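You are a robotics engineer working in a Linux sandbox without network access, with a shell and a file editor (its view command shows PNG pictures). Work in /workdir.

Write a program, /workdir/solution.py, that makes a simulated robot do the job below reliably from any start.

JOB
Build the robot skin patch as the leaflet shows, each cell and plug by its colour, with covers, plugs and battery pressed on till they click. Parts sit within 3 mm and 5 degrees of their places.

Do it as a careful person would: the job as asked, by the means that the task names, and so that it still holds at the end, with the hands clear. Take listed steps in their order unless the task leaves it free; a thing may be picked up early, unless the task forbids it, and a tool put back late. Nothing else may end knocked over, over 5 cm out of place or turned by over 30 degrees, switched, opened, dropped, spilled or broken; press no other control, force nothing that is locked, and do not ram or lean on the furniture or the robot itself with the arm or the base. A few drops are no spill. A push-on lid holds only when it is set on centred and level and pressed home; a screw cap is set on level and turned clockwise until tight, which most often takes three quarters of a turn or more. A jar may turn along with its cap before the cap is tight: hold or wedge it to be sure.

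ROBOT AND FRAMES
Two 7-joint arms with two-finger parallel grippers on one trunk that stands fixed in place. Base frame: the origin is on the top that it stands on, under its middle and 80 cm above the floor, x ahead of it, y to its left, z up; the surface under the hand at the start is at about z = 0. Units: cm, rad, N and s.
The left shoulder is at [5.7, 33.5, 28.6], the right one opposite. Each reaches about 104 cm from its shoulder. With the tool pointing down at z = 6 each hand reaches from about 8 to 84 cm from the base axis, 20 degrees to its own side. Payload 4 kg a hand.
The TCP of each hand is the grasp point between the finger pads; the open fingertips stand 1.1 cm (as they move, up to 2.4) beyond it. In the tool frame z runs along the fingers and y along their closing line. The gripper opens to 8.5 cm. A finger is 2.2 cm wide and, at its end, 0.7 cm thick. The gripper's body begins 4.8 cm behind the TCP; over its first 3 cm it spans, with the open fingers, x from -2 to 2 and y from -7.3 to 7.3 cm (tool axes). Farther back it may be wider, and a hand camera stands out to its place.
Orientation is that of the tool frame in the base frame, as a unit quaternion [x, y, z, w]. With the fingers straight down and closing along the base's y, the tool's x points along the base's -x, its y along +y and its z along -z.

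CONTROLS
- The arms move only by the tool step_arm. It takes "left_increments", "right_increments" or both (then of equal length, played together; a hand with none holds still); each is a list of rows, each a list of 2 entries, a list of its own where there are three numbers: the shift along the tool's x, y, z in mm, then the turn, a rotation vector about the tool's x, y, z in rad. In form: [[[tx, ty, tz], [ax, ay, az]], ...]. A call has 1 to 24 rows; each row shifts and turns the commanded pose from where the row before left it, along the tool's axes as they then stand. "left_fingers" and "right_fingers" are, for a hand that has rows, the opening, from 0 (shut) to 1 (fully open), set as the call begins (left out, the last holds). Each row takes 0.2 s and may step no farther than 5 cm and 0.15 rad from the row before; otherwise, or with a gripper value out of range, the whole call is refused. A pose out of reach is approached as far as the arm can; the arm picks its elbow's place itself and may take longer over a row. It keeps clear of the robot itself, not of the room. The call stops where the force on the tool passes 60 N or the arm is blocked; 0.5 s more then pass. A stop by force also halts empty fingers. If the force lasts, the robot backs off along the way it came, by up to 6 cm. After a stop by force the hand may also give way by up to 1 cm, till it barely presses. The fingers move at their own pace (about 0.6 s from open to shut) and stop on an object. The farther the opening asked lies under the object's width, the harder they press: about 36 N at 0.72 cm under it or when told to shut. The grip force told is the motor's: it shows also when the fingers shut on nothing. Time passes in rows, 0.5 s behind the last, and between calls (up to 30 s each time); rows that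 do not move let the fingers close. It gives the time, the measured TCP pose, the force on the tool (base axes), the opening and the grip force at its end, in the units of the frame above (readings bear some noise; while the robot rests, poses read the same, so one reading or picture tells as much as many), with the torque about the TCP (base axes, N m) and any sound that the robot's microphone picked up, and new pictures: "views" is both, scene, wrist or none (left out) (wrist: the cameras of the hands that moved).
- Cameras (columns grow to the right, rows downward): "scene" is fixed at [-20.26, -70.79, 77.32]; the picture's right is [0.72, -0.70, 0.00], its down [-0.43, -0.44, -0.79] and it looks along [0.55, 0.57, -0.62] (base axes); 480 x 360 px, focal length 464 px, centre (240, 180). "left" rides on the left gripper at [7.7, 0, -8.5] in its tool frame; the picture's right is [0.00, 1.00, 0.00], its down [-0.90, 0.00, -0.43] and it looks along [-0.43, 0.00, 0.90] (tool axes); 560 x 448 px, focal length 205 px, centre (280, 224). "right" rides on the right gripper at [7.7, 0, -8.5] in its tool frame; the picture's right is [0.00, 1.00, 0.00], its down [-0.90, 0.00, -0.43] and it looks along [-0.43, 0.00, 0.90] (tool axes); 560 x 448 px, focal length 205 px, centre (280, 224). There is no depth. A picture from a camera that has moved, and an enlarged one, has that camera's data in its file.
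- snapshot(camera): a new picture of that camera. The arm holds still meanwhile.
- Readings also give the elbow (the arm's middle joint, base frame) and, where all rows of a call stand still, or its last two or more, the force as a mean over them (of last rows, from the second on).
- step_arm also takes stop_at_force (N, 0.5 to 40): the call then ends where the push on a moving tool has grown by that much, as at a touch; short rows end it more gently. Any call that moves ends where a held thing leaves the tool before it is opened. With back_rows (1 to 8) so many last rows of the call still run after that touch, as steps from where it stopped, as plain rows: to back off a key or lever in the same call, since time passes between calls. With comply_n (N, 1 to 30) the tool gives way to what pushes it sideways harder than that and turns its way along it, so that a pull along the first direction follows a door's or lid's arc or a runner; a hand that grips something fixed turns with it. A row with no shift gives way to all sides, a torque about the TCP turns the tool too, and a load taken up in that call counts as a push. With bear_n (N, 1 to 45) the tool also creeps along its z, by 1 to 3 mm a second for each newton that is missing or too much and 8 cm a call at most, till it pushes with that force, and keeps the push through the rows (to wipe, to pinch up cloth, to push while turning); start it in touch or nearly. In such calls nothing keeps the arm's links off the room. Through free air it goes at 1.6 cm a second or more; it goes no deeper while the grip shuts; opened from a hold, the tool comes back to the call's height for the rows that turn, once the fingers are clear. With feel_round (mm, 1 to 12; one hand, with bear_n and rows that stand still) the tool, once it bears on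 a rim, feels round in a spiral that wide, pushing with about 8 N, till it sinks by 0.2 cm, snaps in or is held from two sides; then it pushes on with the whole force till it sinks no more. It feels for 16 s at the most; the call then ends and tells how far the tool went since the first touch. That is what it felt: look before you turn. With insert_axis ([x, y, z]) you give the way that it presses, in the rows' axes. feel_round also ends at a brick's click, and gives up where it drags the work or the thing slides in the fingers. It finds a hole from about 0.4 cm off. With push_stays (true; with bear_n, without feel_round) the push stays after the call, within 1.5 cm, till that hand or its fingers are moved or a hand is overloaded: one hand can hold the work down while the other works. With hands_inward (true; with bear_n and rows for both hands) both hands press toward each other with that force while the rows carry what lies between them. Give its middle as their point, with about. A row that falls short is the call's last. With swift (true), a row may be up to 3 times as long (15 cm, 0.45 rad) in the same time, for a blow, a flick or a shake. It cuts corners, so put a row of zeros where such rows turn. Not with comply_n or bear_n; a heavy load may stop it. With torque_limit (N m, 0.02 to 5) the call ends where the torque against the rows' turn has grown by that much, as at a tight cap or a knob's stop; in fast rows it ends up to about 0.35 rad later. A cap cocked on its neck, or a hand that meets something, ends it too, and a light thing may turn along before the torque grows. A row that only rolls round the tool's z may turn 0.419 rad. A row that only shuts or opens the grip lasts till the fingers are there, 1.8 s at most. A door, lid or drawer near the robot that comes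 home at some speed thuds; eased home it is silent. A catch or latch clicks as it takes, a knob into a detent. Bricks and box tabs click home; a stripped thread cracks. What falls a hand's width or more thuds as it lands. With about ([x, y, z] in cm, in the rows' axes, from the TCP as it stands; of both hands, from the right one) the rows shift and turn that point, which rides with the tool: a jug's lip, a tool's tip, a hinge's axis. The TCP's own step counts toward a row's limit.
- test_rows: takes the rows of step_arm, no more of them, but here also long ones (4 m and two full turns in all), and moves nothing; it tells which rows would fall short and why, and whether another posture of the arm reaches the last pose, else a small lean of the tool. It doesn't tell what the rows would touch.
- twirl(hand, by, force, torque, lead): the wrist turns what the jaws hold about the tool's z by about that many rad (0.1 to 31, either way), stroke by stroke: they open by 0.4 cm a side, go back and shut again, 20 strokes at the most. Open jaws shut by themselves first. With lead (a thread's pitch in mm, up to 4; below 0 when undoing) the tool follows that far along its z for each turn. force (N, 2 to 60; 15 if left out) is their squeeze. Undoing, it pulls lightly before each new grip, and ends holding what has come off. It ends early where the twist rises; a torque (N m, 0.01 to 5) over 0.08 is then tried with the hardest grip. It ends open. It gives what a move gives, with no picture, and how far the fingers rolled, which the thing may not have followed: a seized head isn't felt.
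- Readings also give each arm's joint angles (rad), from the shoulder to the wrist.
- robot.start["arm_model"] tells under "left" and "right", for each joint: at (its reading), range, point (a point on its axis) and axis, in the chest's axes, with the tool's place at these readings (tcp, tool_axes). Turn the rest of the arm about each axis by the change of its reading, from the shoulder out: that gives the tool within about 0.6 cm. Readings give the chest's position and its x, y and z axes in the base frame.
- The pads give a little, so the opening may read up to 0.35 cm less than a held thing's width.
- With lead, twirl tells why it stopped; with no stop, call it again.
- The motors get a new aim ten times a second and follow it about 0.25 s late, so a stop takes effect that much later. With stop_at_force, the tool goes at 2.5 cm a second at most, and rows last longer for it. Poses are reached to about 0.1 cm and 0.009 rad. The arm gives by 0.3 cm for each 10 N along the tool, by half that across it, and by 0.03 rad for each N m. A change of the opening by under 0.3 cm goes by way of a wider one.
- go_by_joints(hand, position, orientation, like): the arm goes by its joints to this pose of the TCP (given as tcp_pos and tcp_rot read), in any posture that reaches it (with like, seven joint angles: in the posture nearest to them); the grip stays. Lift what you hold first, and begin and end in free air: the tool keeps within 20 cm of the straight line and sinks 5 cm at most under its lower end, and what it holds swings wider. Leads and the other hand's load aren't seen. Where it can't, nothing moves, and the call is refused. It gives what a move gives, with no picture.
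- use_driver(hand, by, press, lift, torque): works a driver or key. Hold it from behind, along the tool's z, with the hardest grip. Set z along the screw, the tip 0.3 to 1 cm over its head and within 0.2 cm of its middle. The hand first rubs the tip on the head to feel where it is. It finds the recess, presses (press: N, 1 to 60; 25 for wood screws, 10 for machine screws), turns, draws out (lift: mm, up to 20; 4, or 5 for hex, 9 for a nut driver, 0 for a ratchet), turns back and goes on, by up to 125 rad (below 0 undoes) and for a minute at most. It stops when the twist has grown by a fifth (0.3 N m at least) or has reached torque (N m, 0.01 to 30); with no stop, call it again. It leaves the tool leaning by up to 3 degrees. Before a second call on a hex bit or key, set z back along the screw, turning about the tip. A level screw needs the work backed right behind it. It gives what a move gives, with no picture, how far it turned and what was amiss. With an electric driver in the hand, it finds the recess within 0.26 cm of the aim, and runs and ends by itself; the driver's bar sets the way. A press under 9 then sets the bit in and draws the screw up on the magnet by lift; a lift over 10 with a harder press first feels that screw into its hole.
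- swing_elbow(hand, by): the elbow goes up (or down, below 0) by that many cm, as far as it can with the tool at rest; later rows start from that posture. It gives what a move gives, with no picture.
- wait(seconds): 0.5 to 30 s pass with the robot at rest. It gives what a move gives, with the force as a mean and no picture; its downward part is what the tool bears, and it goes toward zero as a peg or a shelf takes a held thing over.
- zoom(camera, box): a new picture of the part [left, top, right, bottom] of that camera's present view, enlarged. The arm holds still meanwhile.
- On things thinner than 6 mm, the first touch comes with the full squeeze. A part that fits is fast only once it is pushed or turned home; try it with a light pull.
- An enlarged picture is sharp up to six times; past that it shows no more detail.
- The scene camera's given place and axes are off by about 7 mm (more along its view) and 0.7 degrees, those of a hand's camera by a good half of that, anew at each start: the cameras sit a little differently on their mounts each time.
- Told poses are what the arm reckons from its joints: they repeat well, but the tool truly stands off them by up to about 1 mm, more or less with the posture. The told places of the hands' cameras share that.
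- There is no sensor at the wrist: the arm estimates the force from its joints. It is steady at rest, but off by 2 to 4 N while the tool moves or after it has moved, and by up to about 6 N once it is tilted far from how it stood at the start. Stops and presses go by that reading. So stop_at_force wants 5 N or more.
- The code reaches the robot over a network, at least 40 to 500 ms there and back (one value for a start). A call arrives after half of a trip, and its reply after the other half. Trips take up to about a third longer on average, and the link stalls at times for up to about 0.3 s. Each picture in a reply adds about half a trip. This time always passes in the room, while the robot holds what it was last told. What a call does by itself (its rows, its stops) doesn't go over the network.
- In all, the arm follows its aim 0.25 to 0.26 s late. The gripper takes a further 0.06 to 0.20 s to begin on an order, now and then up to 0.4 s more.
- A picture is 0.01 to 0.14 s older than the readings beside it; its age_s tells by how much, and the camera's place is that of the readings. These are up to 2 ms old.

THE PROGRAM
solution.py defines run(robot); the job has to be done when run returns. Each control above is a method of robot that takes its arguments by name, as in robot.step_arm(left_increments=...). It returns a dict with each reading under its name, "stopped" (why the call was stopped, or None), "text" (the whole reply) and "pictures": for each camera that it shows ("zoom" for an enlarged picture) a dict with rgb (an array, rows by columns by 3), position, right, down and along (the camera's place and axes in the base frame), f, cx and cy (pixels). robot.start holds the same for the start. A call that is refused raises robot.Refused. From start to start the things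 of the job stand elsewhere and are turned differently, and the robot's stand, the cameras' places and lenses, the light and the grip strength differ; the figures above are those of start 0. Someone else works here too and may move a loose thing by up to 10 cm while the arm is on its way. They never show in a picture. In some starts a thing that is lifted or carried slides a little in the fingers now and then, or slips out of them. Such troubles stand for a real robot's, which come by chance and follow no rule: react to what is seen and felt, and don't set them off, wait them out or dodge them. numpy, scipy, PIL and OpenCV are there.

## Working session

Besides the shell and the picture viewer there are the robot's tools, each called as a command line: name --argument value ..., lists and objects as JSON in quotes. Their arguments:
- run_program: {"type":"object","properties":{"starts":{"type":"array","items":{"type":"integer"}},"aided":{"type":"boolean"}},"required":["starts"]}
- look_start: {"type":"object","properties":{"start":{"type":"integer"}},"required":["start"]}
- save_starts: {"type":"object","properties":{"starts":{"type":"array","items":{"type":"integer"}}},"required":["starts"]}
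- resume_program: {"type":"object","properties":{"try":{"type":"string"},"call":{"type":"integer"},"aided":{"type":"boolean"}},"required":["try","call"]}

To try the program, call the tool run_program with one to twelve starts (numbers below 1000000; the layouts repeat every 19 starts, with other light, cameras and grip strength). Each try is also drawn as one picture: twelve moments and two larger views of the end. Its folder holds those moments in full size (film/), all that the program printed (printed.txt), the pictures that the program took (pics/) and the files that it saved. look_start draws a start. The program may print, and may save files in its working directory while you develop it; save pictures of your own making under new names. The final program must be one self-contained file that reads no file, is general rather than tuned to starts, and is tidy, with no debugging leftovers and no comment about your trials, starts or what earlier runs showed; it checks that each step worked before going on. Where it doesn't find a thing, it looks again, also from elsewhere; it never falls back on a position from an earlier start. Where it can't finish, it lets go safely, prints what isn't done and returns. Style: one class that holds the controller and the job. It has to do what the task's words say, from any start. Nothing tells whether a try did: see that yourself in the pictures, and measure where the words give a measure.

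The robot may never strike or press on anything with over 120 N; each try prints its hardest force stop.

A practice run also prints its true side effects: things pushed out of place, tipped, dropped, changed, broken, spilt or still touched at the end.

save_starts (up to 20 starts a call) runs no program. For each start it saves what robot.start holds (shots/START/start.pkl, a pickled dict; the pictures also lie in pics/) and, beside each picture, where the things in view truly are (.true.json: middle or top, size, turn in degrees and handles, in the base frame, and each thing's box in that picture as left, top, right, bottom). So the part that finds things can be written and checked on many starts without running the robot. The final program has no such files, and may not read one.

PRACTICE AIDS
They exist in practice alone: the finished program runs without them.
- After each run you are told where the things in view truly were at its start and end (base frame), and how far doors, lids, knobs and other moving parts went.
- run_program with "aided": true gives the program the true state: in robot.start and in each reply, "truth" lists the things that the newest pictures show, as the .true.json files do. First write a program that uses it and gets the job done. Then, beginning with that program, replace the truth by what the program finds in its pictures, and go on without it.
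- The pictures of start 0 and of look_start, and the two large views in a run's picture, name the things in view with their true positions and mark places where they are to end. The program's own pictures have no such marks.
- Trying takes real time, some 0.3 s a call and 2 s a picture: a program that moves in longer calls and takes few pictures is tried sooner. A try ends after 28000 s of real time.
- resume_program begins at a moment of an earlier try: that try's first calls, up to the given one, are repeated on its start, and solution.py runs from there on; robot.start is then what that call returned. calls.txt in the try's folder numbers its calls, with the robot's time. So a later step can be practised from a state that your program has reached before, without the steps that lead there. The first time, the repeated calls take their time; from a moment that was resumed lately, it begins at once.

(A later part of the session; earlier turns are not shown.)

```bash
cd /workdir && ls && wc -l src/*.py && cat mk.sh && cat src/d_find.py
```

```text
ba0.py
base.py
dev.py
e1.py
e10.py
e11.py
e2.py
e3.py
e4.py
e5.py
e6.py
e7.py
e8.py
e9.py
ed.py
ev.sh
kin0.py
lg.sh
lint.py
mk.sh
pics
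rp.py
runs
shots
show.py
show2.py
solution.py
src
src_013
src_015
src_016
src_017
src_018
st.py
st2.py
start0
survey.py
t1.py
t10.py
t11.py
t12.py
t13.py
t14.py
t15.py
t16.py
t17.py
t18.py
t19.py
t2.py
t20.py
t21.py
t22.py
t23.py
t24.py
t25.py
t26.py
t27.py
t28.py
t29.py
t3.py
t30.py
t31.py
t4.py
t5.py
t6.py
t7.py
t8.py
t9.py
tmp
tools.py
v.png
v1.png
v2.png
v3.png
   182 src/a_geom.py
   151 src/b_view.py
   105 src/c_parts.py
    19 src/chaos.py
    19 src/collect.py
   280 src/d_find.py
   281 src/e_plan.py
    75 src/exp1.py
    66 src/exp2.py
    80 src/exp3.py
    47 src/exp4.py
    34 src/expx.py
   145 src/f_ctrl.py
   459 src/g_job.py
    68 src/z_dev.py
  2011 total
#!/bin/bash
cd /workdir; cat src/{a_geom,b_view,c_parts,d_find,e_plan,f_ctrl,g_job}.py > solution.py
[ "$1" = final ] || cat src/z_dev.py >> solution.py
[ "$1" = chaos ] && cat src/chaos.py >> solution.py
python -c "import ast;ast.parse(open('solution.py').read())"; wc -l solution.py


# ---------------------------------------------------------------- finding things

WORK_AREA, PLAN_CELL = np.array([[2.0, -78.0], [60.0, 78.0]]), 0.125


def plan_of(view, z):
    """The view seen from straight above: a grid of places at height z and the pixel that shows each."""
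    height, width = view.tones.shape[:2]
    reach = on_level(view, [[0, 0], [width, 0], [0, height], [width, height]], z)[:, :2]
    low, high = np.clip([reach.min(0), reach.max(0)], *WORK_AREA)
    places = np.stack(np.meshgrid(*[np.arange(a, b + 1, PLAN_CELL) for a, b in zip(low, high)], [z]), -1)[:, :, 0]
    pixels = project(view, places)
    return Record(view=view, places=places, pixels=pixels, shown=inside(view, pixels, 0))


def silhouette(view, things):
    """The mask of the picture that (pose, solids) pairs cover."""
    mask = np.zeros(view.tones.shape[:2], np.uint8)
    for T, solids in things:
        for s in solids:
            corners = apply(T, s.corners)
            if apply(view.back, corners)[:, 2].min() > 1:
                cv2.fillConvexPoly(mask, cv2.convexHull(np.round(project(view, corners) - 0.5).astype(np.int32)), 1)
    return mask > 0


def bodies(parts):
    return [(part.pose, part.kind.model.solids) for part in parts]


def from_above(plan, image):
    return sample(image.astype(np.float32), plan.pixels) * plan.shown


def ring(inner, outer):
    steps = np.arange(-int(outer / PLAN_CELL), int(outer / PLAN_CELL) + 1) * PLAN_CELL
    distance = np.hypot(*np.meshgrid(steps, steps))
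    return ((distance >= inner) & (distance <= outer)).astype(np.uint8)


def ring_mean(image, inner, outer):
    return cv2.filter2D(image, -1, ring(inner, outer) / ring(inner, outer).sum(), borderType=cv2.BORDER_CONSTANT)


def dents(plan, radius):
    """How much darker than their surroundings the dark patches under this radius are."""
    level = cv2.blur(sample(plan.view.tones.max(2), plan.pixels), (3, 3)) + 5
    return 1 - level / cv2.morphologyEx(level, cv2.MORPH_CLOSE, ring(0, radius))


def peaks(plan, response, least):
    """The places of the response's peaks, the highest first."""
    response = cv2.GaussianBlur(response, (0, 0), 1.5)
    found = (response > least) & (response >= cv2.dilate(response, np.ones((15, 15))))
    return list(plan.places[found][np.argsort(-response[found])])


def blobs(plan, image, radius, least):
    """The middles of round patches of about this radius."""
    return peaks(plan, ring_mean(image, 0, radius) - 0.7 * ring_mean(image, radius + 0.4, radius + 1.0), least)


def colour_share(view, points, *colours):
    """For each of the points, how far the picture has one of these colours there."""
    return sum(sample(view.masks[colour].astype(np.float32), project(view, points)[None])[0] for colour in colours)


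def patches_of(part):
    """What a known part puts into a picture that may be taken for a part: (colour, pose, solids)."""
    patches = [(part.kind.colour, part.pose, part.kind.model.solids)]
    if part.kind is COVER:
        patches += [(colour, part.pose, [rod(1.0, 1.8, 1.85)]) for colour in ("hole", "black")]
    if part.kind is HUB:
        patches += [(colour, part.pose @ pose([0, y, 0]), [rod(1.4, 1.6, 1.7)]) for own, (y, _) in SOCKETS.items() for colour in (own, "hole")]
    return patches


def outlined(plan):
    """Where the picture has edges."""
    tones = cv2.GaussianBlur(sample(plan.view.tones, plan.pixels), (0, 0), 1)
    return np.linalg.norm(np.gradient(tones, axis=(0, 1)), axis=(0, 3)) > 2.5 * plan.view.grain * np.sqrt(tones.mean(2) + 20)


def hunches(kind, plan, patches, ground, thorough):
    """The spots in the picture, apart from the known patches, that may be such a part; each with the poses that its look suggests."""
    view, suggested = plan.view, []
    free = lambda *colours: from_above(plan, ~silhouette(view, view.hand + [patch[1:] for patch in patches if patch[0] in colours]))
    fresh = lambda colour: from_above(plan, view.masks[colour]) * free(colour)
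    on_ground = lambda spot: np.r_[spot[:2], ground(spot)]
    if kind is HUB:
        pairs = product(blobs(plan, fresh("red"), 1.25, 0.4), blobs(plan, fresh("yellow"), 1.25, 0.4))
        return [(yellow, [pose(on_ground(yellow), [0, 0, np.arctan2(*(yellow - red)[1::-1]) - np.pi / 2])])
                for red, yellow in pairs if abs(np.linalg.norm(yellow - red) - 3.43) < 0.7]
    if kind is COVER:
        paleness = ring_mean(from_above(plan, view.paleness), 0, 0.3)
        rim = cv2.erode(paleness, ring(1.3, 1.5))
        holes = peaks(plan, (1 - ring_mean(paleness, 0, 0.4) / (rim + 0.01)) * (rim > 0.3) * free("hole"), 0.1)
        background = cv2.medianBlur(np.uint8(100 * paleness.clip(0, 2)), 75) / 100
        spots = holes[:8] + blobs(plan, fresh("white") * (np.abs(paleness - background) > 0.1), 1.5, 0.45)
        if thorough:
            pale = ring_mean(fresh("white"), 0, 2.2) > 0.4
            suggested = [(spot, []) for spot in peaks(plan, ring_mean(outlined(plan) * free("white", *HUES), 0, 2.3) * pale, 0.4)[:5]]
    elif kind is HOLDER:
        blue = np.maximum(fresh("blue"), fresh("black")) * free("white")
        spots = peaks(plan, ring_mean(dents(plan, 0.5) * blue, 0, 1.0) * (ring_mean(blue, 0, 1.5) > 0.7), 0.07)
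    elif kind.colour == "black":
        spots = blobs(plan, fresh("black") * (dents(plan, 1.5) > 0.3), 0.9, 0.3)
        suggested = [(pin, [set_on(kind, turn, on_ground(pin) + 1.3 * turn[:3, 2]) for turn in rests(kind, 0)])
                     for pin in blobs(plan, fresh("yellow"), 0.45, 0.4)[:4]]
    else:
        spots = blobs(plan, fresh(kind.colour), *((0.9, 0.4) if kind in PLUGS.values() else (1.6, 0.45)))
    return suggested + [(spot, []) for spot in spots[:10]]


def witnesses(views, point, radius, concealed=2):
    """The views, nearest first, that show all within the radius of the point; the hand may conceal so many sixths of the rim."""
    rim = point + at_height(ngon(radius, 6), 0)
    clear = [v for v in views if inside(v, project(v, rim)).all() and hidden(rim, v.eye, v.hand, 0).sum() <= concealed]
    return sorted(clear, key=lambda v: np.linalg.norm(v.eye - point))


def likeness(views, T, body, others, *colours):
    """The share of the near side of a solid at T that the pictures show in these colours."""
    points, shares = apply(T, body.middle + 0.75 * (body.corners - body.middle)), []
    for view in views:
        distances = np.linalg.norm(points - view.eye, axis=1)
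        near = (distances <= np.median(distances)) & ~hidden(points, view.eye, view.hand, 0)
        shares += list((colour_share(view, points, *colours) * ~hidden(points, view.eye, others, 0))[near])
    return np.mean(shares or [0])


def plausible(kind, views, T, score, others):
    """Whether a fit is good enough, and the part's colours are where it has them; a plug that doesn't stand shows its brass pin."""
    doubtful = kind.colour in ("white", "black") and T[2, 2] < 0.93
    if level_of(T) < 1 and kind in PLUGS.values():
        if likeness(views, T, kind.model.solids[0], others, "yellow", "orange") < 0.15:
            return False
        doubtful = doubtful and likeness(views, T, kind.model.solids[0], others, "yellow") < 0.4
    if score < (0.25 if kind is HOLDER else 0.46 if doubtful else 0.34) or not -0.8 < apply(T, kind.corners)[:, 2].min() < 5.5:
        return False
    return likeness(views, T, kind.body, others, kind.colour) > 0.35


def best_fit(kind, views, poses, others):
    """The part at the best of these poses, once each is fitted: first to the outline of its colour, then to all edges."""
    loosely = leeway([1, 1, 0.03], 0.005) if kind is HOLDER else leeway([1, 1, 0.5], 0.2)
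    stages = [views[:2]] if kind.colour in ("white", "blue") or kind in PLUGS.values() else []
    if kind.colour not in ("white", "blue"):
        stages.append([cut_out(view, [kind.colour] + ["yellow"] * (kind in PLUGS.values())) for view in views[:2]])
    rough = [T for stage in stages
             for T, _ in sorted((fit(stage, kind.model, T, 1.0, loosely, others) for T in poses), key=lambda f: -f[1])[:3]]
    parts = [Record(kind=kind, pose=T, score=score, real=plausible(kind, views, T, score, others), evidence=evidence(views, kind.model, T, others))
             for T, score in (fit(views, kind.model, T, 0.35, loosely, others) for T in rough)]
    return max(parts, key=lambda part: (part.real, part.evidence))


def recognise(kind, views, spot, guesses, others, ground, thorough):
    """The part of this kind that the views show on the spot, or None. If thorough, it may also have fallen over or lean on something."""
    def with_landed(poses):
        rises = [(ground(points) - points[:, 2]).max() for points in (apply(T, kind.model.edges[:, :3]) for T in poses)]
        return poses + [shifted(T, rise * UP) for T, rise in zip(poses, rises) if thorough and abs(rise) > 0.5]

    resting = lambda level: with_landed([set_on(kind, turn, np.r_[spot[:2], ground(spot)]) for turn in rests(kind, level)])
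    leaning = lambda: with_landed([pose(middle_of(best), turn) @ pose(-middle_of(best)) @ best.pose for turn in at_height(ngon(0.45, 6), 0)])
    best = best_fit(kind, views, with_landed(guesses) + resting(1), others)
    for poses in [lambda: resting(0)] * (thorough or kind.colour in ("red", "yellow")) + [lambda: resting(-1), leaning] * thorough:
        if not best.real or best.score < 0.55:
            other = best_fit(kind, views, poses(), others)
            if (other.real, other.evidence) > (best.real, 1.15 * best.evidence):
                best = other
    if kind in PLUGS.values():
        best.pose = best.pose @ spin(np.arctan2(best.pose[2, 1], best.pose[2, 0]))
    elif thorough:
        other = best_fit(kind, views, [best.pose @ pose(kind.height * UP, turn) for turn in np.pi * np.eye(3)[:2]], others)
        best = max(best, other, key=lambda part: (part.real, part.evidence))
    unsupported = kind in PLUGS.values() and level_of(best.pose) == 1 and ground(best.pose[:3, 3]) == 0
    return best if best.real and (best.score > 0.46 or not unsupported) else None


def distance_to(part, point):
    return np.linalg.norm((middle_of(part) - point)[:2])


def find_parts(views, known, expected, wanted, niches, marks, ground):
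    """The parts that two or more of the views show, besides the known ones and the flat marks. Expected parts are tried first.
    Kinds of which fewer than the wanted ones are then known are searched for once more: in their niches, and thoroughly."""
    plans, found = [plan_of(view, 2.2) for view in views], []
    same_kind = lambda kind: [part for part in known + found if part.kind is kind]
    short = lambda kind: len(same_kind(kind)) < sum(other is kind for other in wanted)
    taken = lambda kind, point: any(np.linalg.norm(middle_of(part) - point) < 1.4 for part in same_kind(kind))

    def consider(kind, point, guesses, thorough, within=np.inf):
        seen_by = witnesses(views, point, 1.5)[:3]
        if len(seen_by) > 1 and not taken(kind, point):
            part = recognise(kind, seen_by, point, guesses, bodies(known + found), ground, thorough)
            if part and distance_to(part, point) < within and not taken(kind, middle_of(part)):
                found.append(part)

    def scan(kind, thorough):
        for plan in plans:
            if not thorough or short(kind):
                for point, guesses in hunches(kind, plan, marks + [patch for part in known + found for patch in patches_of(part)], ground, thorough):
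                    if any(view is plan.view for view in witnesses(views, point, 1.5)[:2]):
                        consider(kind, point, guesses, thorough)

    for part in sorted(expected, key=lambda part: part.kind is HOLDER):
        consider(part.kind, middle_of(part), [part.pose], part.kind is not HOLDER)
    for kind in KINDS:
        scan(kind, False)
    for part in niches:
        if short(part.kind):
            consider(part.kind, middle_of(part), [part.pose], False, part.kind.radius / 3)
    for kind in KINDS:
        scan(kind, True)
    return found


def find_mats(views):
    """The outlines of the blue mats."""
    points = []
    for plan in (plan_of(view, MAT) for view in views):
        blue = ring_mean(from_above(plan, plan.view.masks["blue"]), 0, 0.5) > 0.9
        points.append(plan.places[blue][:, :2])
    grid = np.zeros(np.ceil(np.ptp(WORK_AREA, axis=0) / 0.25).astype(int) + 8, np.uint8)
    grid[tuple(((np.vstack(points) - WORK_AREA[0]) / 0.25).round().astype(int).T)] = 1
    outlines = []
    for contour in cv2.findContours(grid, cv2.RETR_EXTERNAL, cv2.CHAIN_APPROX_SIMPLE)[0]:
        if cv2.contourArea(contour) * 0.25 ** 2 > 100:
            middle, size, angle = cv2.minAreaRect(contour)
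            outlines.append(WORK_AREA[0] + 0.25 * cv2.boxPoints((middle, np.add(size, 3.2).tolist(), angle))[:, ::-1])
    return outlines


def carrier_hunches(view):
    """Carrier poses that put the seats on a flower of seven coloured patches."""
    plan = plan_of(view, DECK + 0.5)
    coloured = from_above(plan, np.any([view.masks[colour] for colour in CELL_COLOURS], 0))
    spots = np.array(peaks(plan, ring_mean(coloured, 0, 0.8) + ring_mean(coloured, 0, 1.6), 0.8)).reshape(-1, 3)[:, :2] @ [1, 1j]
    best, poses = 4.5, []
    for centre, petal in permutations(spots, 2):
        if abs(abs(petal - centre) - 5.6) < 0.9:
            flower = np.r_[0, np.exp(1j * (np.angle(petal - centre) + np.arange(6) * np.pi / 3))] * 5.6
            distances = np.abs(centre + flower[:, None] - spots)
            matched = distances.min(1) < 1.2
            score = matched.sum() - distances.min(1)[matched].mean()
            if score > best:
                ours, theirs = flower[matched], spots[distances.argmin(1)[matched]]
                turn = np.exp(1j * np.angle(np.vdot(ours - ours.mean(), theirs - theirs.mean())))
                middle = theirs.mean() - turn * ours.mean()
                best, poses = score, [pose([middle.real, middle.imag, DECK], [0, 0, angle]) @ pose([*-SEATS[0], 0])
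                                      for angle in np.angle(turn * flower[1:])]
    return poses


def sight_carrier(view, model, guesses=()):
    """The carrier's pose as this view alone shows it, or None."""
    fits = [fit([view], model, T, 0.8, leeway([1, 1, 0.5], [0.02, 0.02, 0.1])) for T in (*carrier_hunches(view), *guesses)]
    best = max((T for T, score in fits if score > 0.4), key=lambda T: evidence([view], model, T), default=None)
    return None if best is None else fit([view], model, best, 0.3, leeway(1, 0.1))[0]


def seat_colours(views, carrier):
    share = lambda spot, colour: sum(colour_share(v, spot + at_height(ngon(0.45, 12), 0), colour).sum() for v in witnesses(views, spot, 0.8))
    return [max(CELL_COLOURS, key=lambda colour: share(spot, colour)) for spot in apply(carrier, at_height(SEATS, 0))]


def calibrate(views, sightings):
    """The camera's correction and the level carrier pose that agree best with the carrier as each view shows it."""
    spots = at_height(np.vstack([SEATS, HUB_POCKET, BATTERY_POCKET]), 0)
    start = pose([*sightings[0][:2, 3], DECK], turn_of(sightings[0]) * UP)
    unpack = lambda x: (pose(x[:3], x[3:6]), start @ pose([x[6], x[7], 0], [0, 0, x[8]]))

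    def residuals(x):
        correction, carrier = unpack(x)
        misfits = [apply(v.pose @ correction @ v.back @ T, spots) - apply(carrier, spots) for v, T in zip(views, sightings)]
        return np.r_[np.ravel(misfits) / 0.06, x[:3] / 0.4, x[3:6] / 0.008]

    return unpack(least_squares(residuals, np.zeros(9), loss="soft_l1", f_scale=2).x)
```

```bash
cd /workdir && cat src/f_ctrl.py src/g_job.py | head -c 29000
```

```text
# ---------------------------------------------------------------- the robot

WIDE_VIEW = [105, 0, 455, 280]
STILL = [[0, 0, 0], [0, 0, 0]]
HOVER, GRAZE, TOUCH, TRIES = 5.0, 0.4, 7, 12
HUB_SEEN = 0.38  # a fit to the empty pocket's walls scores less


class SkinPatchBuilder:
    """Drives the two arms, one at a time, and builds the skin patch."""

    def __init__(self, robot):
        self.robot = robot
        self.now = robot.start
        self.hand = None        # the working hand; the other stands aside
        self.aim = None         # its commanded pose
        self.load = None        # the part that it holds, posed in the tool's frame
        self.mounts = {hand: inv(self.tool(hand)) @ camera_pose(robot.start["pictures"][hand]) for hand in SIDES}
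        self.whites = {}
        self.carriers = {}      # the carrier's pose as each hand sees it
        self.carrier_lost = False
        self.steps = []
        self.loose = []
        self.mats = []
        self.clicks = 0         # catches heard to take, less those heard to let go
        self.grip_tables = {}
        self.failed = []        # hand and tool pose of each pick that went wrong, or no hand and the part's pose

    # ------------------------------------------------------------ controller

    def call(self, control, **arguments):
        reply = getattr(self.robot, control)(**arguments)
        for line in reply["text"].splitlines():
            if line.startswith("heard"):
                self.clicks += line.count("snap") - line.count("pop")
        if "left_tcp_pos" in reply:
            self.now = reply
        return reply

    def tool(self, hand=None):
        hand = hand or self.hand
        return pose(self.now[hand + "_tcp_pos"], Rotation.from_quat(self.now[hand + "_tcp_rot"]).as_rotvec())

    def width(self):
        return self.now[self.hand + "_grip_width"]

    def holds(self):
        return self.load is not None and abs(self.width() - self.load.width) < 0.35

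    def step(self, rows, **options):
        return self.call("step_arm", **{self.hand + "_increments": rows}, **options)

    def set_fingers(self, width):
        self.step([STILL], **{self.hand + "_fingers": min(width / FULL_OPENING, 1.0)})

    def follow(self, poses, stride=4.0, **options):
        """Moves the tool through the poses and tells whether it got there."""
        path = [self.aim]
        for B in poses:
            A, (distance, angle) = path[-1], gap(path[-1], B)
            count = int(np.ceil(max(distance / stride, angle / 0.145) - 1e-3))
            path += [between(A, B, (k + 1) / count) for k in range(count)]
        for first in range(0, len(path) - 1, 23):
            leg = path[first:first + 24]
            steps = [inv(A) @ B for A, B in zip(leg, leg[1:])]
            reply = self.step([[(10 * s[:3, 3]).tolist(), turn_of(s).tolist()] for s in steps] + [STILL], **options)
            distance, angle = gap(self.tool(), leg[-1])
            self.aim = between(leg[-1], self.tool(), 1.0 if reply["stopped"] or distance > 0.16 or angle > 0.02 else 0.25)
            if reply["stopped"] or distance > 1.0 or angle > 0.06:
                return False
        return True

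    def rearrange(self, T):
        """Goes to T by the joints, into the posture with the elbow up."""
        try:
            self.call("go_by_joints", hand=self.hand, position=T[:3, 3].tolist(), like=posture(self.hand, T).tolist(),
                      orientation=Rotation.from_matrix(T[:3, :3]).as_quat().tolist())
        except self.robot.Refused:
            return False
        self.aim = self.tool()
        return gap(self.aim, T)[0] < 1.0

    def travel(self, goal):
        """Goes up as far as the way asks, across and down to goal. Tells whether it got there, with its load if it has one."""
        relief = self.relief(posts=False)
        points = np.vstack([*hand_points(round(self.width(), 1))] + ([apply(self.load.pose, self.load.kind.corners)] if self.load else []))
        poses = route(self.hand, self.aim, goal)
        needs = np.array([T[2, 3] + max(4.3 - P[:, 2].min(), 0.8 - headroom(relief, P)[-1]) for T, P in ((T, apply(T, points)) for T in poses)])
        raised = lambda T, z: shifted(T, UP * max(z - T[2, 3], 0))
        poses = [raised(T, (needs - 1.5 * np.clip(np.abs(np.arange(len(needs)) - k) - 1, 0, None)).max()) for k, T in enumerate(poses)]
        poses[1:-1] = [shifted(T, [-overhang(relief, apply(T, points)), 0, 0]) for T in poses[1:-1]]
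        arrived = self.follow(poses + [goal])
        if self.load and not self.holds():
            return False
        elbow_out = abs(self.now[self.hand + "_joint angles"][2]) > 0.9
        if not arrived or (elbow_out and not self.load):
            high = max(needs.max() + 6, 14)
            self.follow([raised(self.aim, high)])
            arrived = (self.rearrange(raised(goal, high)) or arrived) and self.follow([goal])
        return arrived and (self.holds() or not self.load)

    def take_turn(self, hand):
        """Parks the working hand and makes this one work."""
        if hand != self.hand:
            if self.hand:
                self.travel(parked(self.hand))
            self.hand, self.aim = hand, self.tool(hand) if hand else None

    def unfold(self):
        for hand, side in SIDES.items():
            self.hand, self.aim = hand, self.tool(hand)
            self.follow([pose([34, 40 * side, 34], turn_of(self.aim))])
            self.rearrange(parked(hand))

    def picture(self, target=None, span=None):
        """An enlarged picture from the hand's camera: of span cm around the target, or else of all that the hand leaves free."""
        box, mount = WIDE_VIEW, self.mounts[self.hand]
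        if target is not None:
            camera = self.robot.start["pictures"][self.hand]
            full = np.array(camera["rgb"].shape[1::-1])
            q = apply(inv(self.tool() @ mount), target)
            size = full * np.clip(span * camera["f"] / q[2] / full[1], 1 / 6, 0.7)
            corner = np.clip([camera["cx"], camera["cy"]] + camera["f"] * q[:2] / q[2] - size / 2, 0, full - size)
            box = [*corner.tolist(), *(corner + size).tolist()]
        picture = self.call("zoom", camera=self.hand, box=box)["pictures"]["zoom"]
        white = self.whites.setdefault(self.hand, white_of(picture["rgb"]))
        return make_view(picture, self.tool() @ mount, [(self.tool(), hand_solids(round(self.width(), 1)))], white)

    def press(self, force, rows=(STILL,) * 6, **options):
        """Presses straight down, starting in touch or nearly."""
        self.step(list(rows), bear_n=force, insert_axis=(-self.tool()[2, :3]).tolist(), **options)

    def draw_back(self):
        """Draws the tool up. After a press the commanded pose lies too low, so the first row is a long one."""
        T = self.tool()
        self.step([[(rise * way_out(T) @ T[:3, :3]).tolist(), [0, 0, 0]] for rise in (13, 10, 10)] + [STILL])
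        self.aim = self.tool()

    def let_go(self, play):
        """Opens the fingers by this much past the load and draws them out."""
        self.set_fingers(self.load.width + play)
        self.load = None
        self.draw_back()

    # ------------------------------------------------------------ what stands where

    def slots(self):
        return [slot for step in self.steps for slot in step]

    def caught(self):
        return [slot for slot in self.slots() if slot.filled and slot.kind.clicks]

    def open_step(self):
        """The first step of the leaflet that isn't done; empty when all are."""
        return next((step for step in self.steps if not all(slot.filled for slot in step)), [])

    def carrier(self):
        return self.carriers.get(self.hand, next(iter(self.carriers.values()), None))

    def placed(self, without=None):
        return [Record(kind=s.kind, pose=self.carrier() @ s.pose) for s in self.slots() if s.filled and s is not without]

    def assembly(self, without=None):
        """The model of the carrier with the parts that are on it."""
        models = [CARRIER] + [moved_shape(s.kind.model, s.pose) for s in self.slots() if s.filled and s is not without]
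        return Record(walls=[s for model in models for s in model.solids], edges=np.vstack([model.edges for model in models]))

    def relief(self, without=None, posts=True, loose=True):
        slabs = [(outline, MAT) for outline in self.mats]
        if self.carriers:
            slabs += [(apply(self.carrier(), at_height(outline, 0))[:, :2], height) for outline, height in [(PLATE, DECK), *zip(POCKETS, repeat(WALLS))]]
        far = max([outline[:, 0].max() + 1.5 for outline, _ in slabs] + [middle_of(part)[0] + 2.5 for part in self.loose], default=40.0)
        return make_relief(slabs, self.placed(without) + [part for part in self.loose if loose and part is not without], far, posts)

    def take_in(self, views, focus=None):
        """Replaces what was known of the loose parts that are at the focus or in clear view with what the views show."""
        bare, step = self.relief(posts=False, loose=False), self.open_step()
        in_view = lambda part: ((focus is not None and distance_to(part, focus) < 2)
                                or len(witnesses(views, middle_of(part), part.kind.radius + 0.7, 0)) > 1)
        expected, self.loose = list(filter(in_view, self.loose)), [part for part in self.loose if not in_view(part)]
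        discs = list(product(CELL_COLOURS, SEATS)) + list(product(("yellow", "orange"), (HUB_POCKET, BATTERY_POCKET)))
        marks = [(colour, self.carrier() @ pose([*spot, 0]), [rod(1.1, 0, 0.01)]) for colour, spot in discs]
        ground = lambda points: np.minimum(bare.heights[map_cells(points)], 3.3)
        niches = [Record(kind=kind, pose=shifted(self.carrier() @ slot.pose, UP * slot.filled * slot.kind.height))
                  for kind in KINDS if len(step) > 1 and any(slot.kind is kind for slot in step) for slot in step]
        wanted = [thing.kind for thing in step + list(filter(self.suspect, self.loose + expected))]
        self.loose += find_parts(views, self.loose + self.placed(), expected, wanted, niches, marks, ground)

    def overview(self, x, y):
        self.travel(tool_down([x, y, 24], 0))
        if self.width() < FULL_OPENING - 0.5:
            self.set_fingers(FULL_OPENING)
        return self.picture()

    def find_carrier(self, hand):
        """Looks for the carrier from one place after another, and by it finds how the hand's camera sits."""
        self.take_turn(hand)
        known = [self.carrier()[:2, 3]] if self.carriers else []
        for x, y in known + [(28, 0), (28, -12), (28, 12), (38, 0), (24, -22), (24, 22)]:
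            model, views = self.assembly(), []
            carrier = sight_carrier(self.overview(x, y), model)
            if carrier is None:
                continue
            for twist in (2.0, 0.0, -2.0):
                self.travel(stance(hand, carrier[:3, 3] + 16 * UP, np.zeros(2), twist))
                views.append(self.picture())
            sightings = [sight_carrier(view, model, [carrier]) for view in views]
            if all(T is not None and gap(T, carrier)[1] < 0.15 for T in sightings):
                correction, self.carriers[hand] = calibrate(views, sightings)
                self.mounts[hand] = self.mounts[hand] @ correction
                self.steps = self.steps or leaflet_steps(seat_colours(views, carrier))
                return True
        return False

    def survey(self, hand, x, first):
        """Takes pictures along the hand's side of the table and notes the mats and parts."""
        self.take_turn(hand)
        views = [self.overview(x, y * SIDES[hand]) for y in first + 14 * np.arange(5)]
        own = lambda outline: outline[:, 1].mean() * SIDES[hand] > 0
        self.mats = [outline for outline in self.mats if not own(outline)] + list(filter(own, find_mats(views)))
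        self.take_in(views)

    def lacking(self, slots):
        """Whether fewer loose parts are known than these slots still need."""
        needed = [slot.kind for slot in slots if not slot.filled]
        known = [part.kind for part in self.loose if not self.suspect(part)]
        return any(sum(other is kind for other in known) < sum(other is kind for other in needed) for kind in needed)

    def search(self, slots):
        """Surveys the table from other places till the parts for these slots are found."""
        for x, first in ((28, -4), (22, 7), (35, 3)):
            for hand in sorted(SIDES, key=lambda hand: hand != self.hand):
                if self.lacking(slots):
                    self.survey(hand, x, first)

    def views_of(self, point, distance, span):
        """Two pictures of span cm around the point, taken with the nearer hand."""
        self.take_turn(self.hand if abs(point[1]) < 12 else "left" if point[1] > 0 else "right")
        views = []
        for T in viewpoints(self.hand, point, distance, self.relief()):
            self.travel(T)
            views.append(self.picture(point, span))
        return views

    def look_around(self, point):
        self.take_in(self.views_of(np.array([*point[:2], 1.5]), 20, 34), point)

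    def trouble(self, part):
        """How often a part in this place could not be picked."""
        return sum(distance_to(part, T[:3, 3]) < 3 for _, T in self.failed)

    def suspect(self, part):
        """Whether this part has given so much trouble that it is time to look for another."""
        return self.trouble(part) % 4 == 3

    def choose(self, slot):
        """A loose part for the slot, measured from close by; None where it isn't there any more."""
        self.search([slot])
        choices = lambda: [part for part in self.loose if part.kind is slot.kind]
        if not choices():
            return None
        spot = middle_of(min(choices(), key=lambda part: (self.trouble(part), part.score < 0.42, distance_to(part, self.carrier()[:3, 3]))))
        self.take_in(self.views_of(spot, 9, 2 * slot.kind.radius + 11), spot)
        part = min(choices(), key=lambda part: distance_to(part, spot), default=None)
        if part is None or distance_to(part, spot) > 2.5:
            self.failed.append((None, pose(spot)))
            self.look_around(spot)
            return None
        return part

    def measure_slot(self, view, slot, blockers):
        """The slot's pose as the picture shows it. None where the carrier isn't in its place,
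        or where a socket's hub is neither there nor stuck on the held plug."""
        level = leeway([0.3, 0.3, 0.04], [0.002, 0.002, 0.01])
        carrier, score = fit([view], self.assembly(slot), self.carrier(), 0.35, level, blockers + bodies(self.loose))
        if score < 0.25:
            return None
        goal, pocket = carrier @ slot.pose, carrier @ pose([*HUB_POCKET, 0])
        if slot.kind not in PLUGS.values():
            return goal
        hub, score = fit([view], HUB.model, pocket, 0.2, level, blockers + bodies([part for part in self.placed(slot) if part.kind is not HUB]))
        if score > HUB_SEEN:
            return hub @ inv(pocket) @ goal
        if self.load:
            lifted = shifted(pocket, (self.tool() @ self.load.pose - goal)[:3, 3])
            score = fit([view], HUB.model, lifted, 1.0, leeway(0.5, 0.1), blockers)[1]
        return goal if score > HUB_SEEN else None

    def looks_seated(self, view, slot):
        """Whether the picture shows the part level and at home in the slot."""
        model = slot.kind.model
        goal = self.measure_slot(view, slot, [(self.carrier() @ slot.pose, model.solids)])
        if goal is None:
            return False
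        T, score = fit([view], model, goal, 0.4, leeway(0.2, 0.04), bodies(self.placed(slot)))
        return score > (HUB_SEEN if slot.kind is HUB else 0.25) and gap(T, goal)[0] < 0.3 and T[2, 2] > np.cos(0.1)

    def slot_picture(self, slot):
        return self.picture((self.carrier() @ slot.pose)[:3, 3], 20)

    # ------------------------------------------------------------ moving one part

    def plan(self, kind, start, goals, relief, dues=repeat(0)):
        if kind.name not in self.grip_tables:
            self.grip_tables[kind.name] = grip_table(kind)
        return plan_move(kind, self.grip_tables[kind.name], start, goals, dues, relief, self.hand, self.failed) if goals else None

    def next_move(self, part, goal):
        """The move that takes the part to goal; failing that, one that sets it down more upright, or else handier for such a move.
        In the last resort the fingertips may graze what is beside the part."""
        kind, relief = part.kind, self.relief(without=part)
        spots = free_spots(kind, relief, np.array([30.0, np.clip(middle_of(part)[1], -30, 30)]))
        stopovers = lambda level, spot: [set_on(kind, turn, spot) for turn in rests(kind, level)]

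        def advance(T):
            move = self.plan(kind, T, [goal], relief)
            for spot in spots if level_of(T) < (0 if kind in PLUGS.values() else 1) else ():
                move = move or self.plan(kind, T, stopovers(level_of(T) + 1, spot), relief)
            return move

        move = advance(part.pose)
        for spot in spots:
            if move is None:
                onward = [(T, later.cost / 2) for T in stopovers(level_of(part.pose), spot) if (later := advance(T))]
                for room in (relief, Record(far=relief.far, grown=relief.grown - GRAZE)) if onward else ():
                    move = move or self.plan(kind, part.pose, [T for T, _ in onward], room, [due for _, due in onward])
        return move

    def pick(self, part, move):
        """Takes the part and lifts it a little, or else ends open and clear of it."""
        kind, held = part.kind, inv(move.pick) @ part.pose
        self.take_turn(move.hand)
        self.set_fingers(move.width + PICK_PLAY)
        if self.travel(shifted(move.pick, 4.5 * way_out(move.pick))):
            view = self.picture(middle_of(part), 2 * kind.radius + 5)
            others = bodies([other for other in self.loose + self.placed() if other is not part])
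            T, score = fit([view], kind.model, part.pose, 0.5, leeway([0.3, 0.3, 0.05], [0.01, 0.01, 0.03]), others)
            if score < 0.5 * part.score:
                self.follow([shifted(move.pick, 7 * way_out(move.pick))])
                self.look_around(middle_of(part))
                return False
            grip = T @ inv(held)
            self.follow([shifted(grip, 4.0 * way_out(grip))])
            self.load = Record(kind=kind, pose=held, width=move.width)
            if self.follow([grip], stride=0.5, stop_at_force=TOUCH) or gap(self.tool(), grip)[0] < GRAZE:
                self.set_fingers(0)
            if self.holds() and self.follow([shifted(self.aim, 2.0 * way_out(grip))], stride=1.0) and self.holds():
                self.loose = [other for other in self.loose if other is not part]
                return True
            self.let_go(PICK_PLAY + 0.3)
        self.failed.append((move.hand, move.pick))
        return False

    def measure_grip(self):
        """Finds where the load now sits between the fingers."""
        kind, held = self.load.kind, self.load.pose
        view = self.picture(apply(self.tool() @ held, kind.middle), 2 * kind.radius + 4.5)
        tool = self.tool()
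        between_pads = leeway([0.6, 0.1, 0.6], [0.03, 0.3, 0.03], tool)
        T, score = fit([view], kind.model, tool @ held, 0.4, between_pads)
        if score < 0.47:
            pivot = pose(apply(held, kind.middle))
            slid = [tool @ pose([x, 0, z]) @ pivot @ lean(angle) @ inv(pivot) @ held
                    for x, z, angle in product((-0.6, 0, 0.6), (0, 0.7), (-0.5, -0.25, 0, 0.25, 0.5))]
            T, score = max([(T, score)] + [fit([view], kind.model, S, 0.5, between_pads) for S in slid], key=lambda f: f[1])
        self.load.pose = inv(tool) @ T

    def carry(self, goal, near):
        """Brings the load over goal. Gives the tool pose, much like near, that has it at goal; None if that can't be had."""
        for _ in range(3):
            near = best_aligned(self.hand, self.load, goal, near, self.relief())
            if near is None or not self.travel(shifted(near, HOVER * UP)):
                return None
            self.measure_grip()
            if np.all(np.array(gap(aligned(self.load, goal, near), near)) < [0.25, 0.06]):
                break
        return near

    def seat(self, home):
        """Lowers the load to home and presses it in. Tells whether it clicked or went down far enough to be let go."""
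        clicks, kind = self.clicks, self.load.kind
        height = lambda: self.tool()[2, 3] - home[2, 3]
        self.follow([shifted(home, 0.1 * UP)], stride=0.25, stop_at_force=TOUCH)
        for force, options in ((14 if kind.clicks else 10, {}), (19, {}), (14, {"feel_round": 3})):
            if not self.holds():
                return False
            self.press(force, **options)
            if self.clicks > clicks:
                return height() < 1.25
            if not kind.clicks and height() < 0.2:
                return True
        return kind.clicks and height() < (0.65 if kind in PLUGS.values() else 0.35)

    def insert(self, slot, home):
        """Puts the load into the slot and tells whether it is in."""
        kind = slot.kind
        for _ in range(3):
            home = self.carry(self.carrier() @ slot.pose, home)
            if home is None:
                break
            goal = self.measure_slot(self.slot_picture(slot), slot, [(self.tool() @ self.load.pose, kind.model.solids)])
            if goal is None:
                self.carrier_lost = True
                break
            home = aligned(self.load, goal, home)
            self.follow([shifted(home, HOVER * UP), shifted(home, (kind.entry + 0.8) * UP)], stride=0.5, stop_at_force=2 * TOUCH)
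            if not self.holds():
                break
            self.measure_grip()
            home = aligned(self.load, goal, home)
            self.follow([shifted(home, (kind.entry + 0.4) * UP)], stride=0.5)
            if self.seat(home):
                return True
            if not self.holds():
                break
            self.draw_back()
        return False

    def set_down(self, goals, near):
        """Puts the load down at the first of these poses that the hand can serve, or else as it hangs."""
        kind = self.load.kind
        for goal in goals:
            if self.holds() and (home := self.carry(goal, near)) is not None:
                self.follow([shifted(aligned(self.load, goal, home), 3 * UP)])
                break
        else:
            if goals and self.holds():
                way = apply(goals[0], kind.middle) - apply(self.tool() @ self.load.pose, kind.middle)
                self.travel(shifted(self.tool(), way * [1, 1, 0]))
        if self.width() > 0.3:
            corners = apply(self.tool() @ self.load.pose, kind.corners)
            fall = (corners[:, 2] - self.relief().heights[map_cells(corners)]).min()
            self.follow([shifted(self.aim, -(fall + 0.4) * UP)], stride=0.3, stop_at_force=5)
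        part, slipped = Record(kind=kind, pose=self.tool() @ self.load.pose, score=0.5), not self.holds()
        self.let_go(PICK_PLAY)
        if slipped:
            self.look_around(middle_of(part))
        else:
            self.loose.append(part)

    def put_aside(self, around):
        """Puts the load down on free ground near the given spot; if it has slipped out, looks where it fell."""
        kind, T = self.load.kind, self.tool() @ self.load.pose
        turns = sorted(rests(kind, level_of(T)), key=lambda turn: gap(turn, T)[1])
        self.set_down([set_on(kind, turn, spot) for spot in free_spots(kind, self.relief(), around) for turn in turns], self.tool())

    def touch(self, top, relief):
        """Lays the shut fingers on this point from above. Tells whether they got there."""
        hand, T = plan_touch(top + 0.7 * UP, relief, self.hand)
        self.take_turn(hand)
        self.set_fingers(0)
        if not self.travel(shifted(T, 2 * UP)):
            return False
        self.follow([shifted(T, -1.0 * UP)], stride=0.25, stop_at_force=TOUCH)
        return True

    def press_home(self, slot):
        """Presses on a placed part with the shut fingers. Tells whether it clicked."""
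        clicks = self.clicks
        if self.touch(apply(self.carrier() @ slot.pose, slot.kind.height * UP), self.relief(slot)):
            self.press(20)
            self.draw_back()
        return self.clicks > clicks

    def nudge(self, part):
        """Draws a part that the fingers can't get round toward lower ground, with the fingertips on top of it."""
        relief, body, middle = self.relief(without=part), part.kind.body, middle_of(part)
        rises = part.pose[2, :3] @ body.normals.T
        top = middle + UP * ((body.offsets - body.normals @ part.kind.middle)[rises > 0.1] / rises[rises > 0.1]).min()
        outline = apply(part.pose, part.kind.corners)
        climb = lambda way: np.mean([relief.heights[map_cells(outline + far * way)] for far in (1, 2, 3)])
        ways = sorted(at_height(ngon(1, 12), 0), key=lambda way: climb(way) + 0.01 * way[0] * (middle[0] - 30))
        if self.touch(top, relief):
            stroke = [(3 * ways[self.trouble(part) % 4] @ self.tool()[:3, :3]).tolist(), [0, 0, 0]]
            self.press(TOUCH, [stroke] * 9)
            self.draw_back()
        self.look_around(middle)

    def check_seated(self, slot):
        """Looks at the slot from just above; where its part isn't at home, the slot counts as empty again."""
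        self.follow([shifted(self.aim, 4 * UP)])
        if not self.looks_seated(self.slot_picture(slot), slot):
            self.give_up(slot)

    def give_up(self, slot):
        """Counts the slot as empty again and looks where its part is."""
        slot.filled = False
        self.loose.append(Record(kind=slot.kind, pose=self.carrier() @ slot.pose, score=0.5))
        self.look_around(middle_of(self.loose[-1]))

    def adopt(self, part):
        """Where the part has fallen into a slot with a catch, presses it home there. Tells whether it tried."""
        for slot in self.open_step():
            off = inv(self.carrier() @ slot.pose) @ part.pose
            fallen_in = np.hypot(*off[:2, 3]) < 0.4 and off[2, 3] < part.kind.entry + 0.3 and off[2, 2] > 0.98
            if fallen_in and slot.kind is part.kind and slot.kind.clicks and not slot.filled and not self.trouble(part):
                self.loose = [other for other in self.loose if other is not part]
                slot.filled = True
                self.press_home(slot)
                if self.clicks < len(self.caught()):
                    self.failed.append((None, part.pose))
                    self.give_up(slot)
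                return True
        return False

    def fill(self, slot):
        """One go at finding a part for the slot, bringing it there and checking it."""
        part = self.choose(slot)
        if part is None or self.adopt(part):
            return
        goal = self.carrier() @ slot.pose
        move = self.next_move(part, goal)
        if move is None:
            if self.trouble(part):
                self.nudge(part)
            else:
                self.look_around(goal[:3, 3])
            self.failed.append((None, part.pose))
            return
        if not self.pick(part, move):
            return
        clicks = self.clicks
        if move.goal is not goal:
            self.set_down([move.goal], move.place)
        elif not self.insert(slot, move.place):
            kept = self.holds()
            self.put_aside(middle_of(part)[:2])
            if kept:
                self.look_around(goal[:3, 3])
        else:
            clicked = self.clicks > clicks
            self.let_go(PLACE_PLAY)
            slot.filled = True
            if not slot.kind.clicks:
                self.check_seated(slot)
            elif not clicked and not self.press_home(slot):
                self.give_up(slot)

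    # ------------------------------------------------------------ the job

    def check_catches(self, last):
        """Where a catch was heard to let go, presses on the placed parts, from the last slot worked on outward, till it has taken again."""
        for slot in sorted(self.caught(), key=lambda slot: gap(slot.pose, last.pose)[0]):
            if self.clicks < len(self.caught()) and not self.press_home(slot):
                self.check_seated(slot)
        self.clicks = max(self.clicks, len(self.caught()))

    def in_the_way(self, kind):
        """Whether a loose part of this kind lies on the carrier."""
        return any(part.kind is kind and np.all(np.abs(apply(inv(self.carrier()), middle_of(part))[:2]) < PLATE.max(0)) for part in self.loose)

    def review(self, step):
        """Looks the placed parts of a step without catches over once more."""
        slots = [slot for slot in step if slot.
```

```bash
cd /workdir && cat src/f_ctrl.py src/g_job.py | tail -c +29001
```

```text
filled]
        if slots:
            views = self.views_of(np.mean([(self.carrier() @ slot.pose)[:3, 3] for slot in slots], 0), 14, 24)
            for slot in slots:
                if not any(self.looks_seated(view, slot) for view in views):
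                    self.give_up(slot)

    def build(self):
        self.unfold()
        for hand in ("right", "left"):
            if not self.find_carrier(hand):
                return
            self.survey(hand, 28, 0)
        self.search(self.slots())
        hub_step = [slot for slot in self.slots() if slot.kind is HUB]
        while step := self.open_step():
            slot = min((slot for slot in step if not slot.filled), key=lambda slot: (not self.in_the_way(slot.kind), slot.tries // 3))
            if slot.tries >= TRIES:
                return
            slot.tries += 1
            complete = not self.lacking(step)
            self.fill(slot)
            if self.carrier_lost:
                if not all(self.find_carrier(hand) for hand in SIDES):
                    return
                self.carrier_lost = False
                self.review(hub_step)
                self.look_around(self.carrier()[:3, 3])
            if complete:
                self.search(step)
            self.check_catches(slot)
            if all(slot.filled for slot in step):
                self.review(hub_step if slot.kind.clicks else step)

    def finish(self):
        if self.load:
            self.put_aside(self.tool()[:2, 3])
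        self.take_turn(None)
        undone = [slot.kind.name for slot in self.slots() if not slot.filled] if self.steps else ["everything (no carrier found)"]
        print("Not done: " + ", ".join(undone) if undone else "The skin patch is built.")


def run(robot):
    builder = SkinPatchBuilder(robot)
    try:
        builder.build()
    except robot.Refused as refusal:
        print("Stopped by a refused call:", refusal)
    builder.finish()
```

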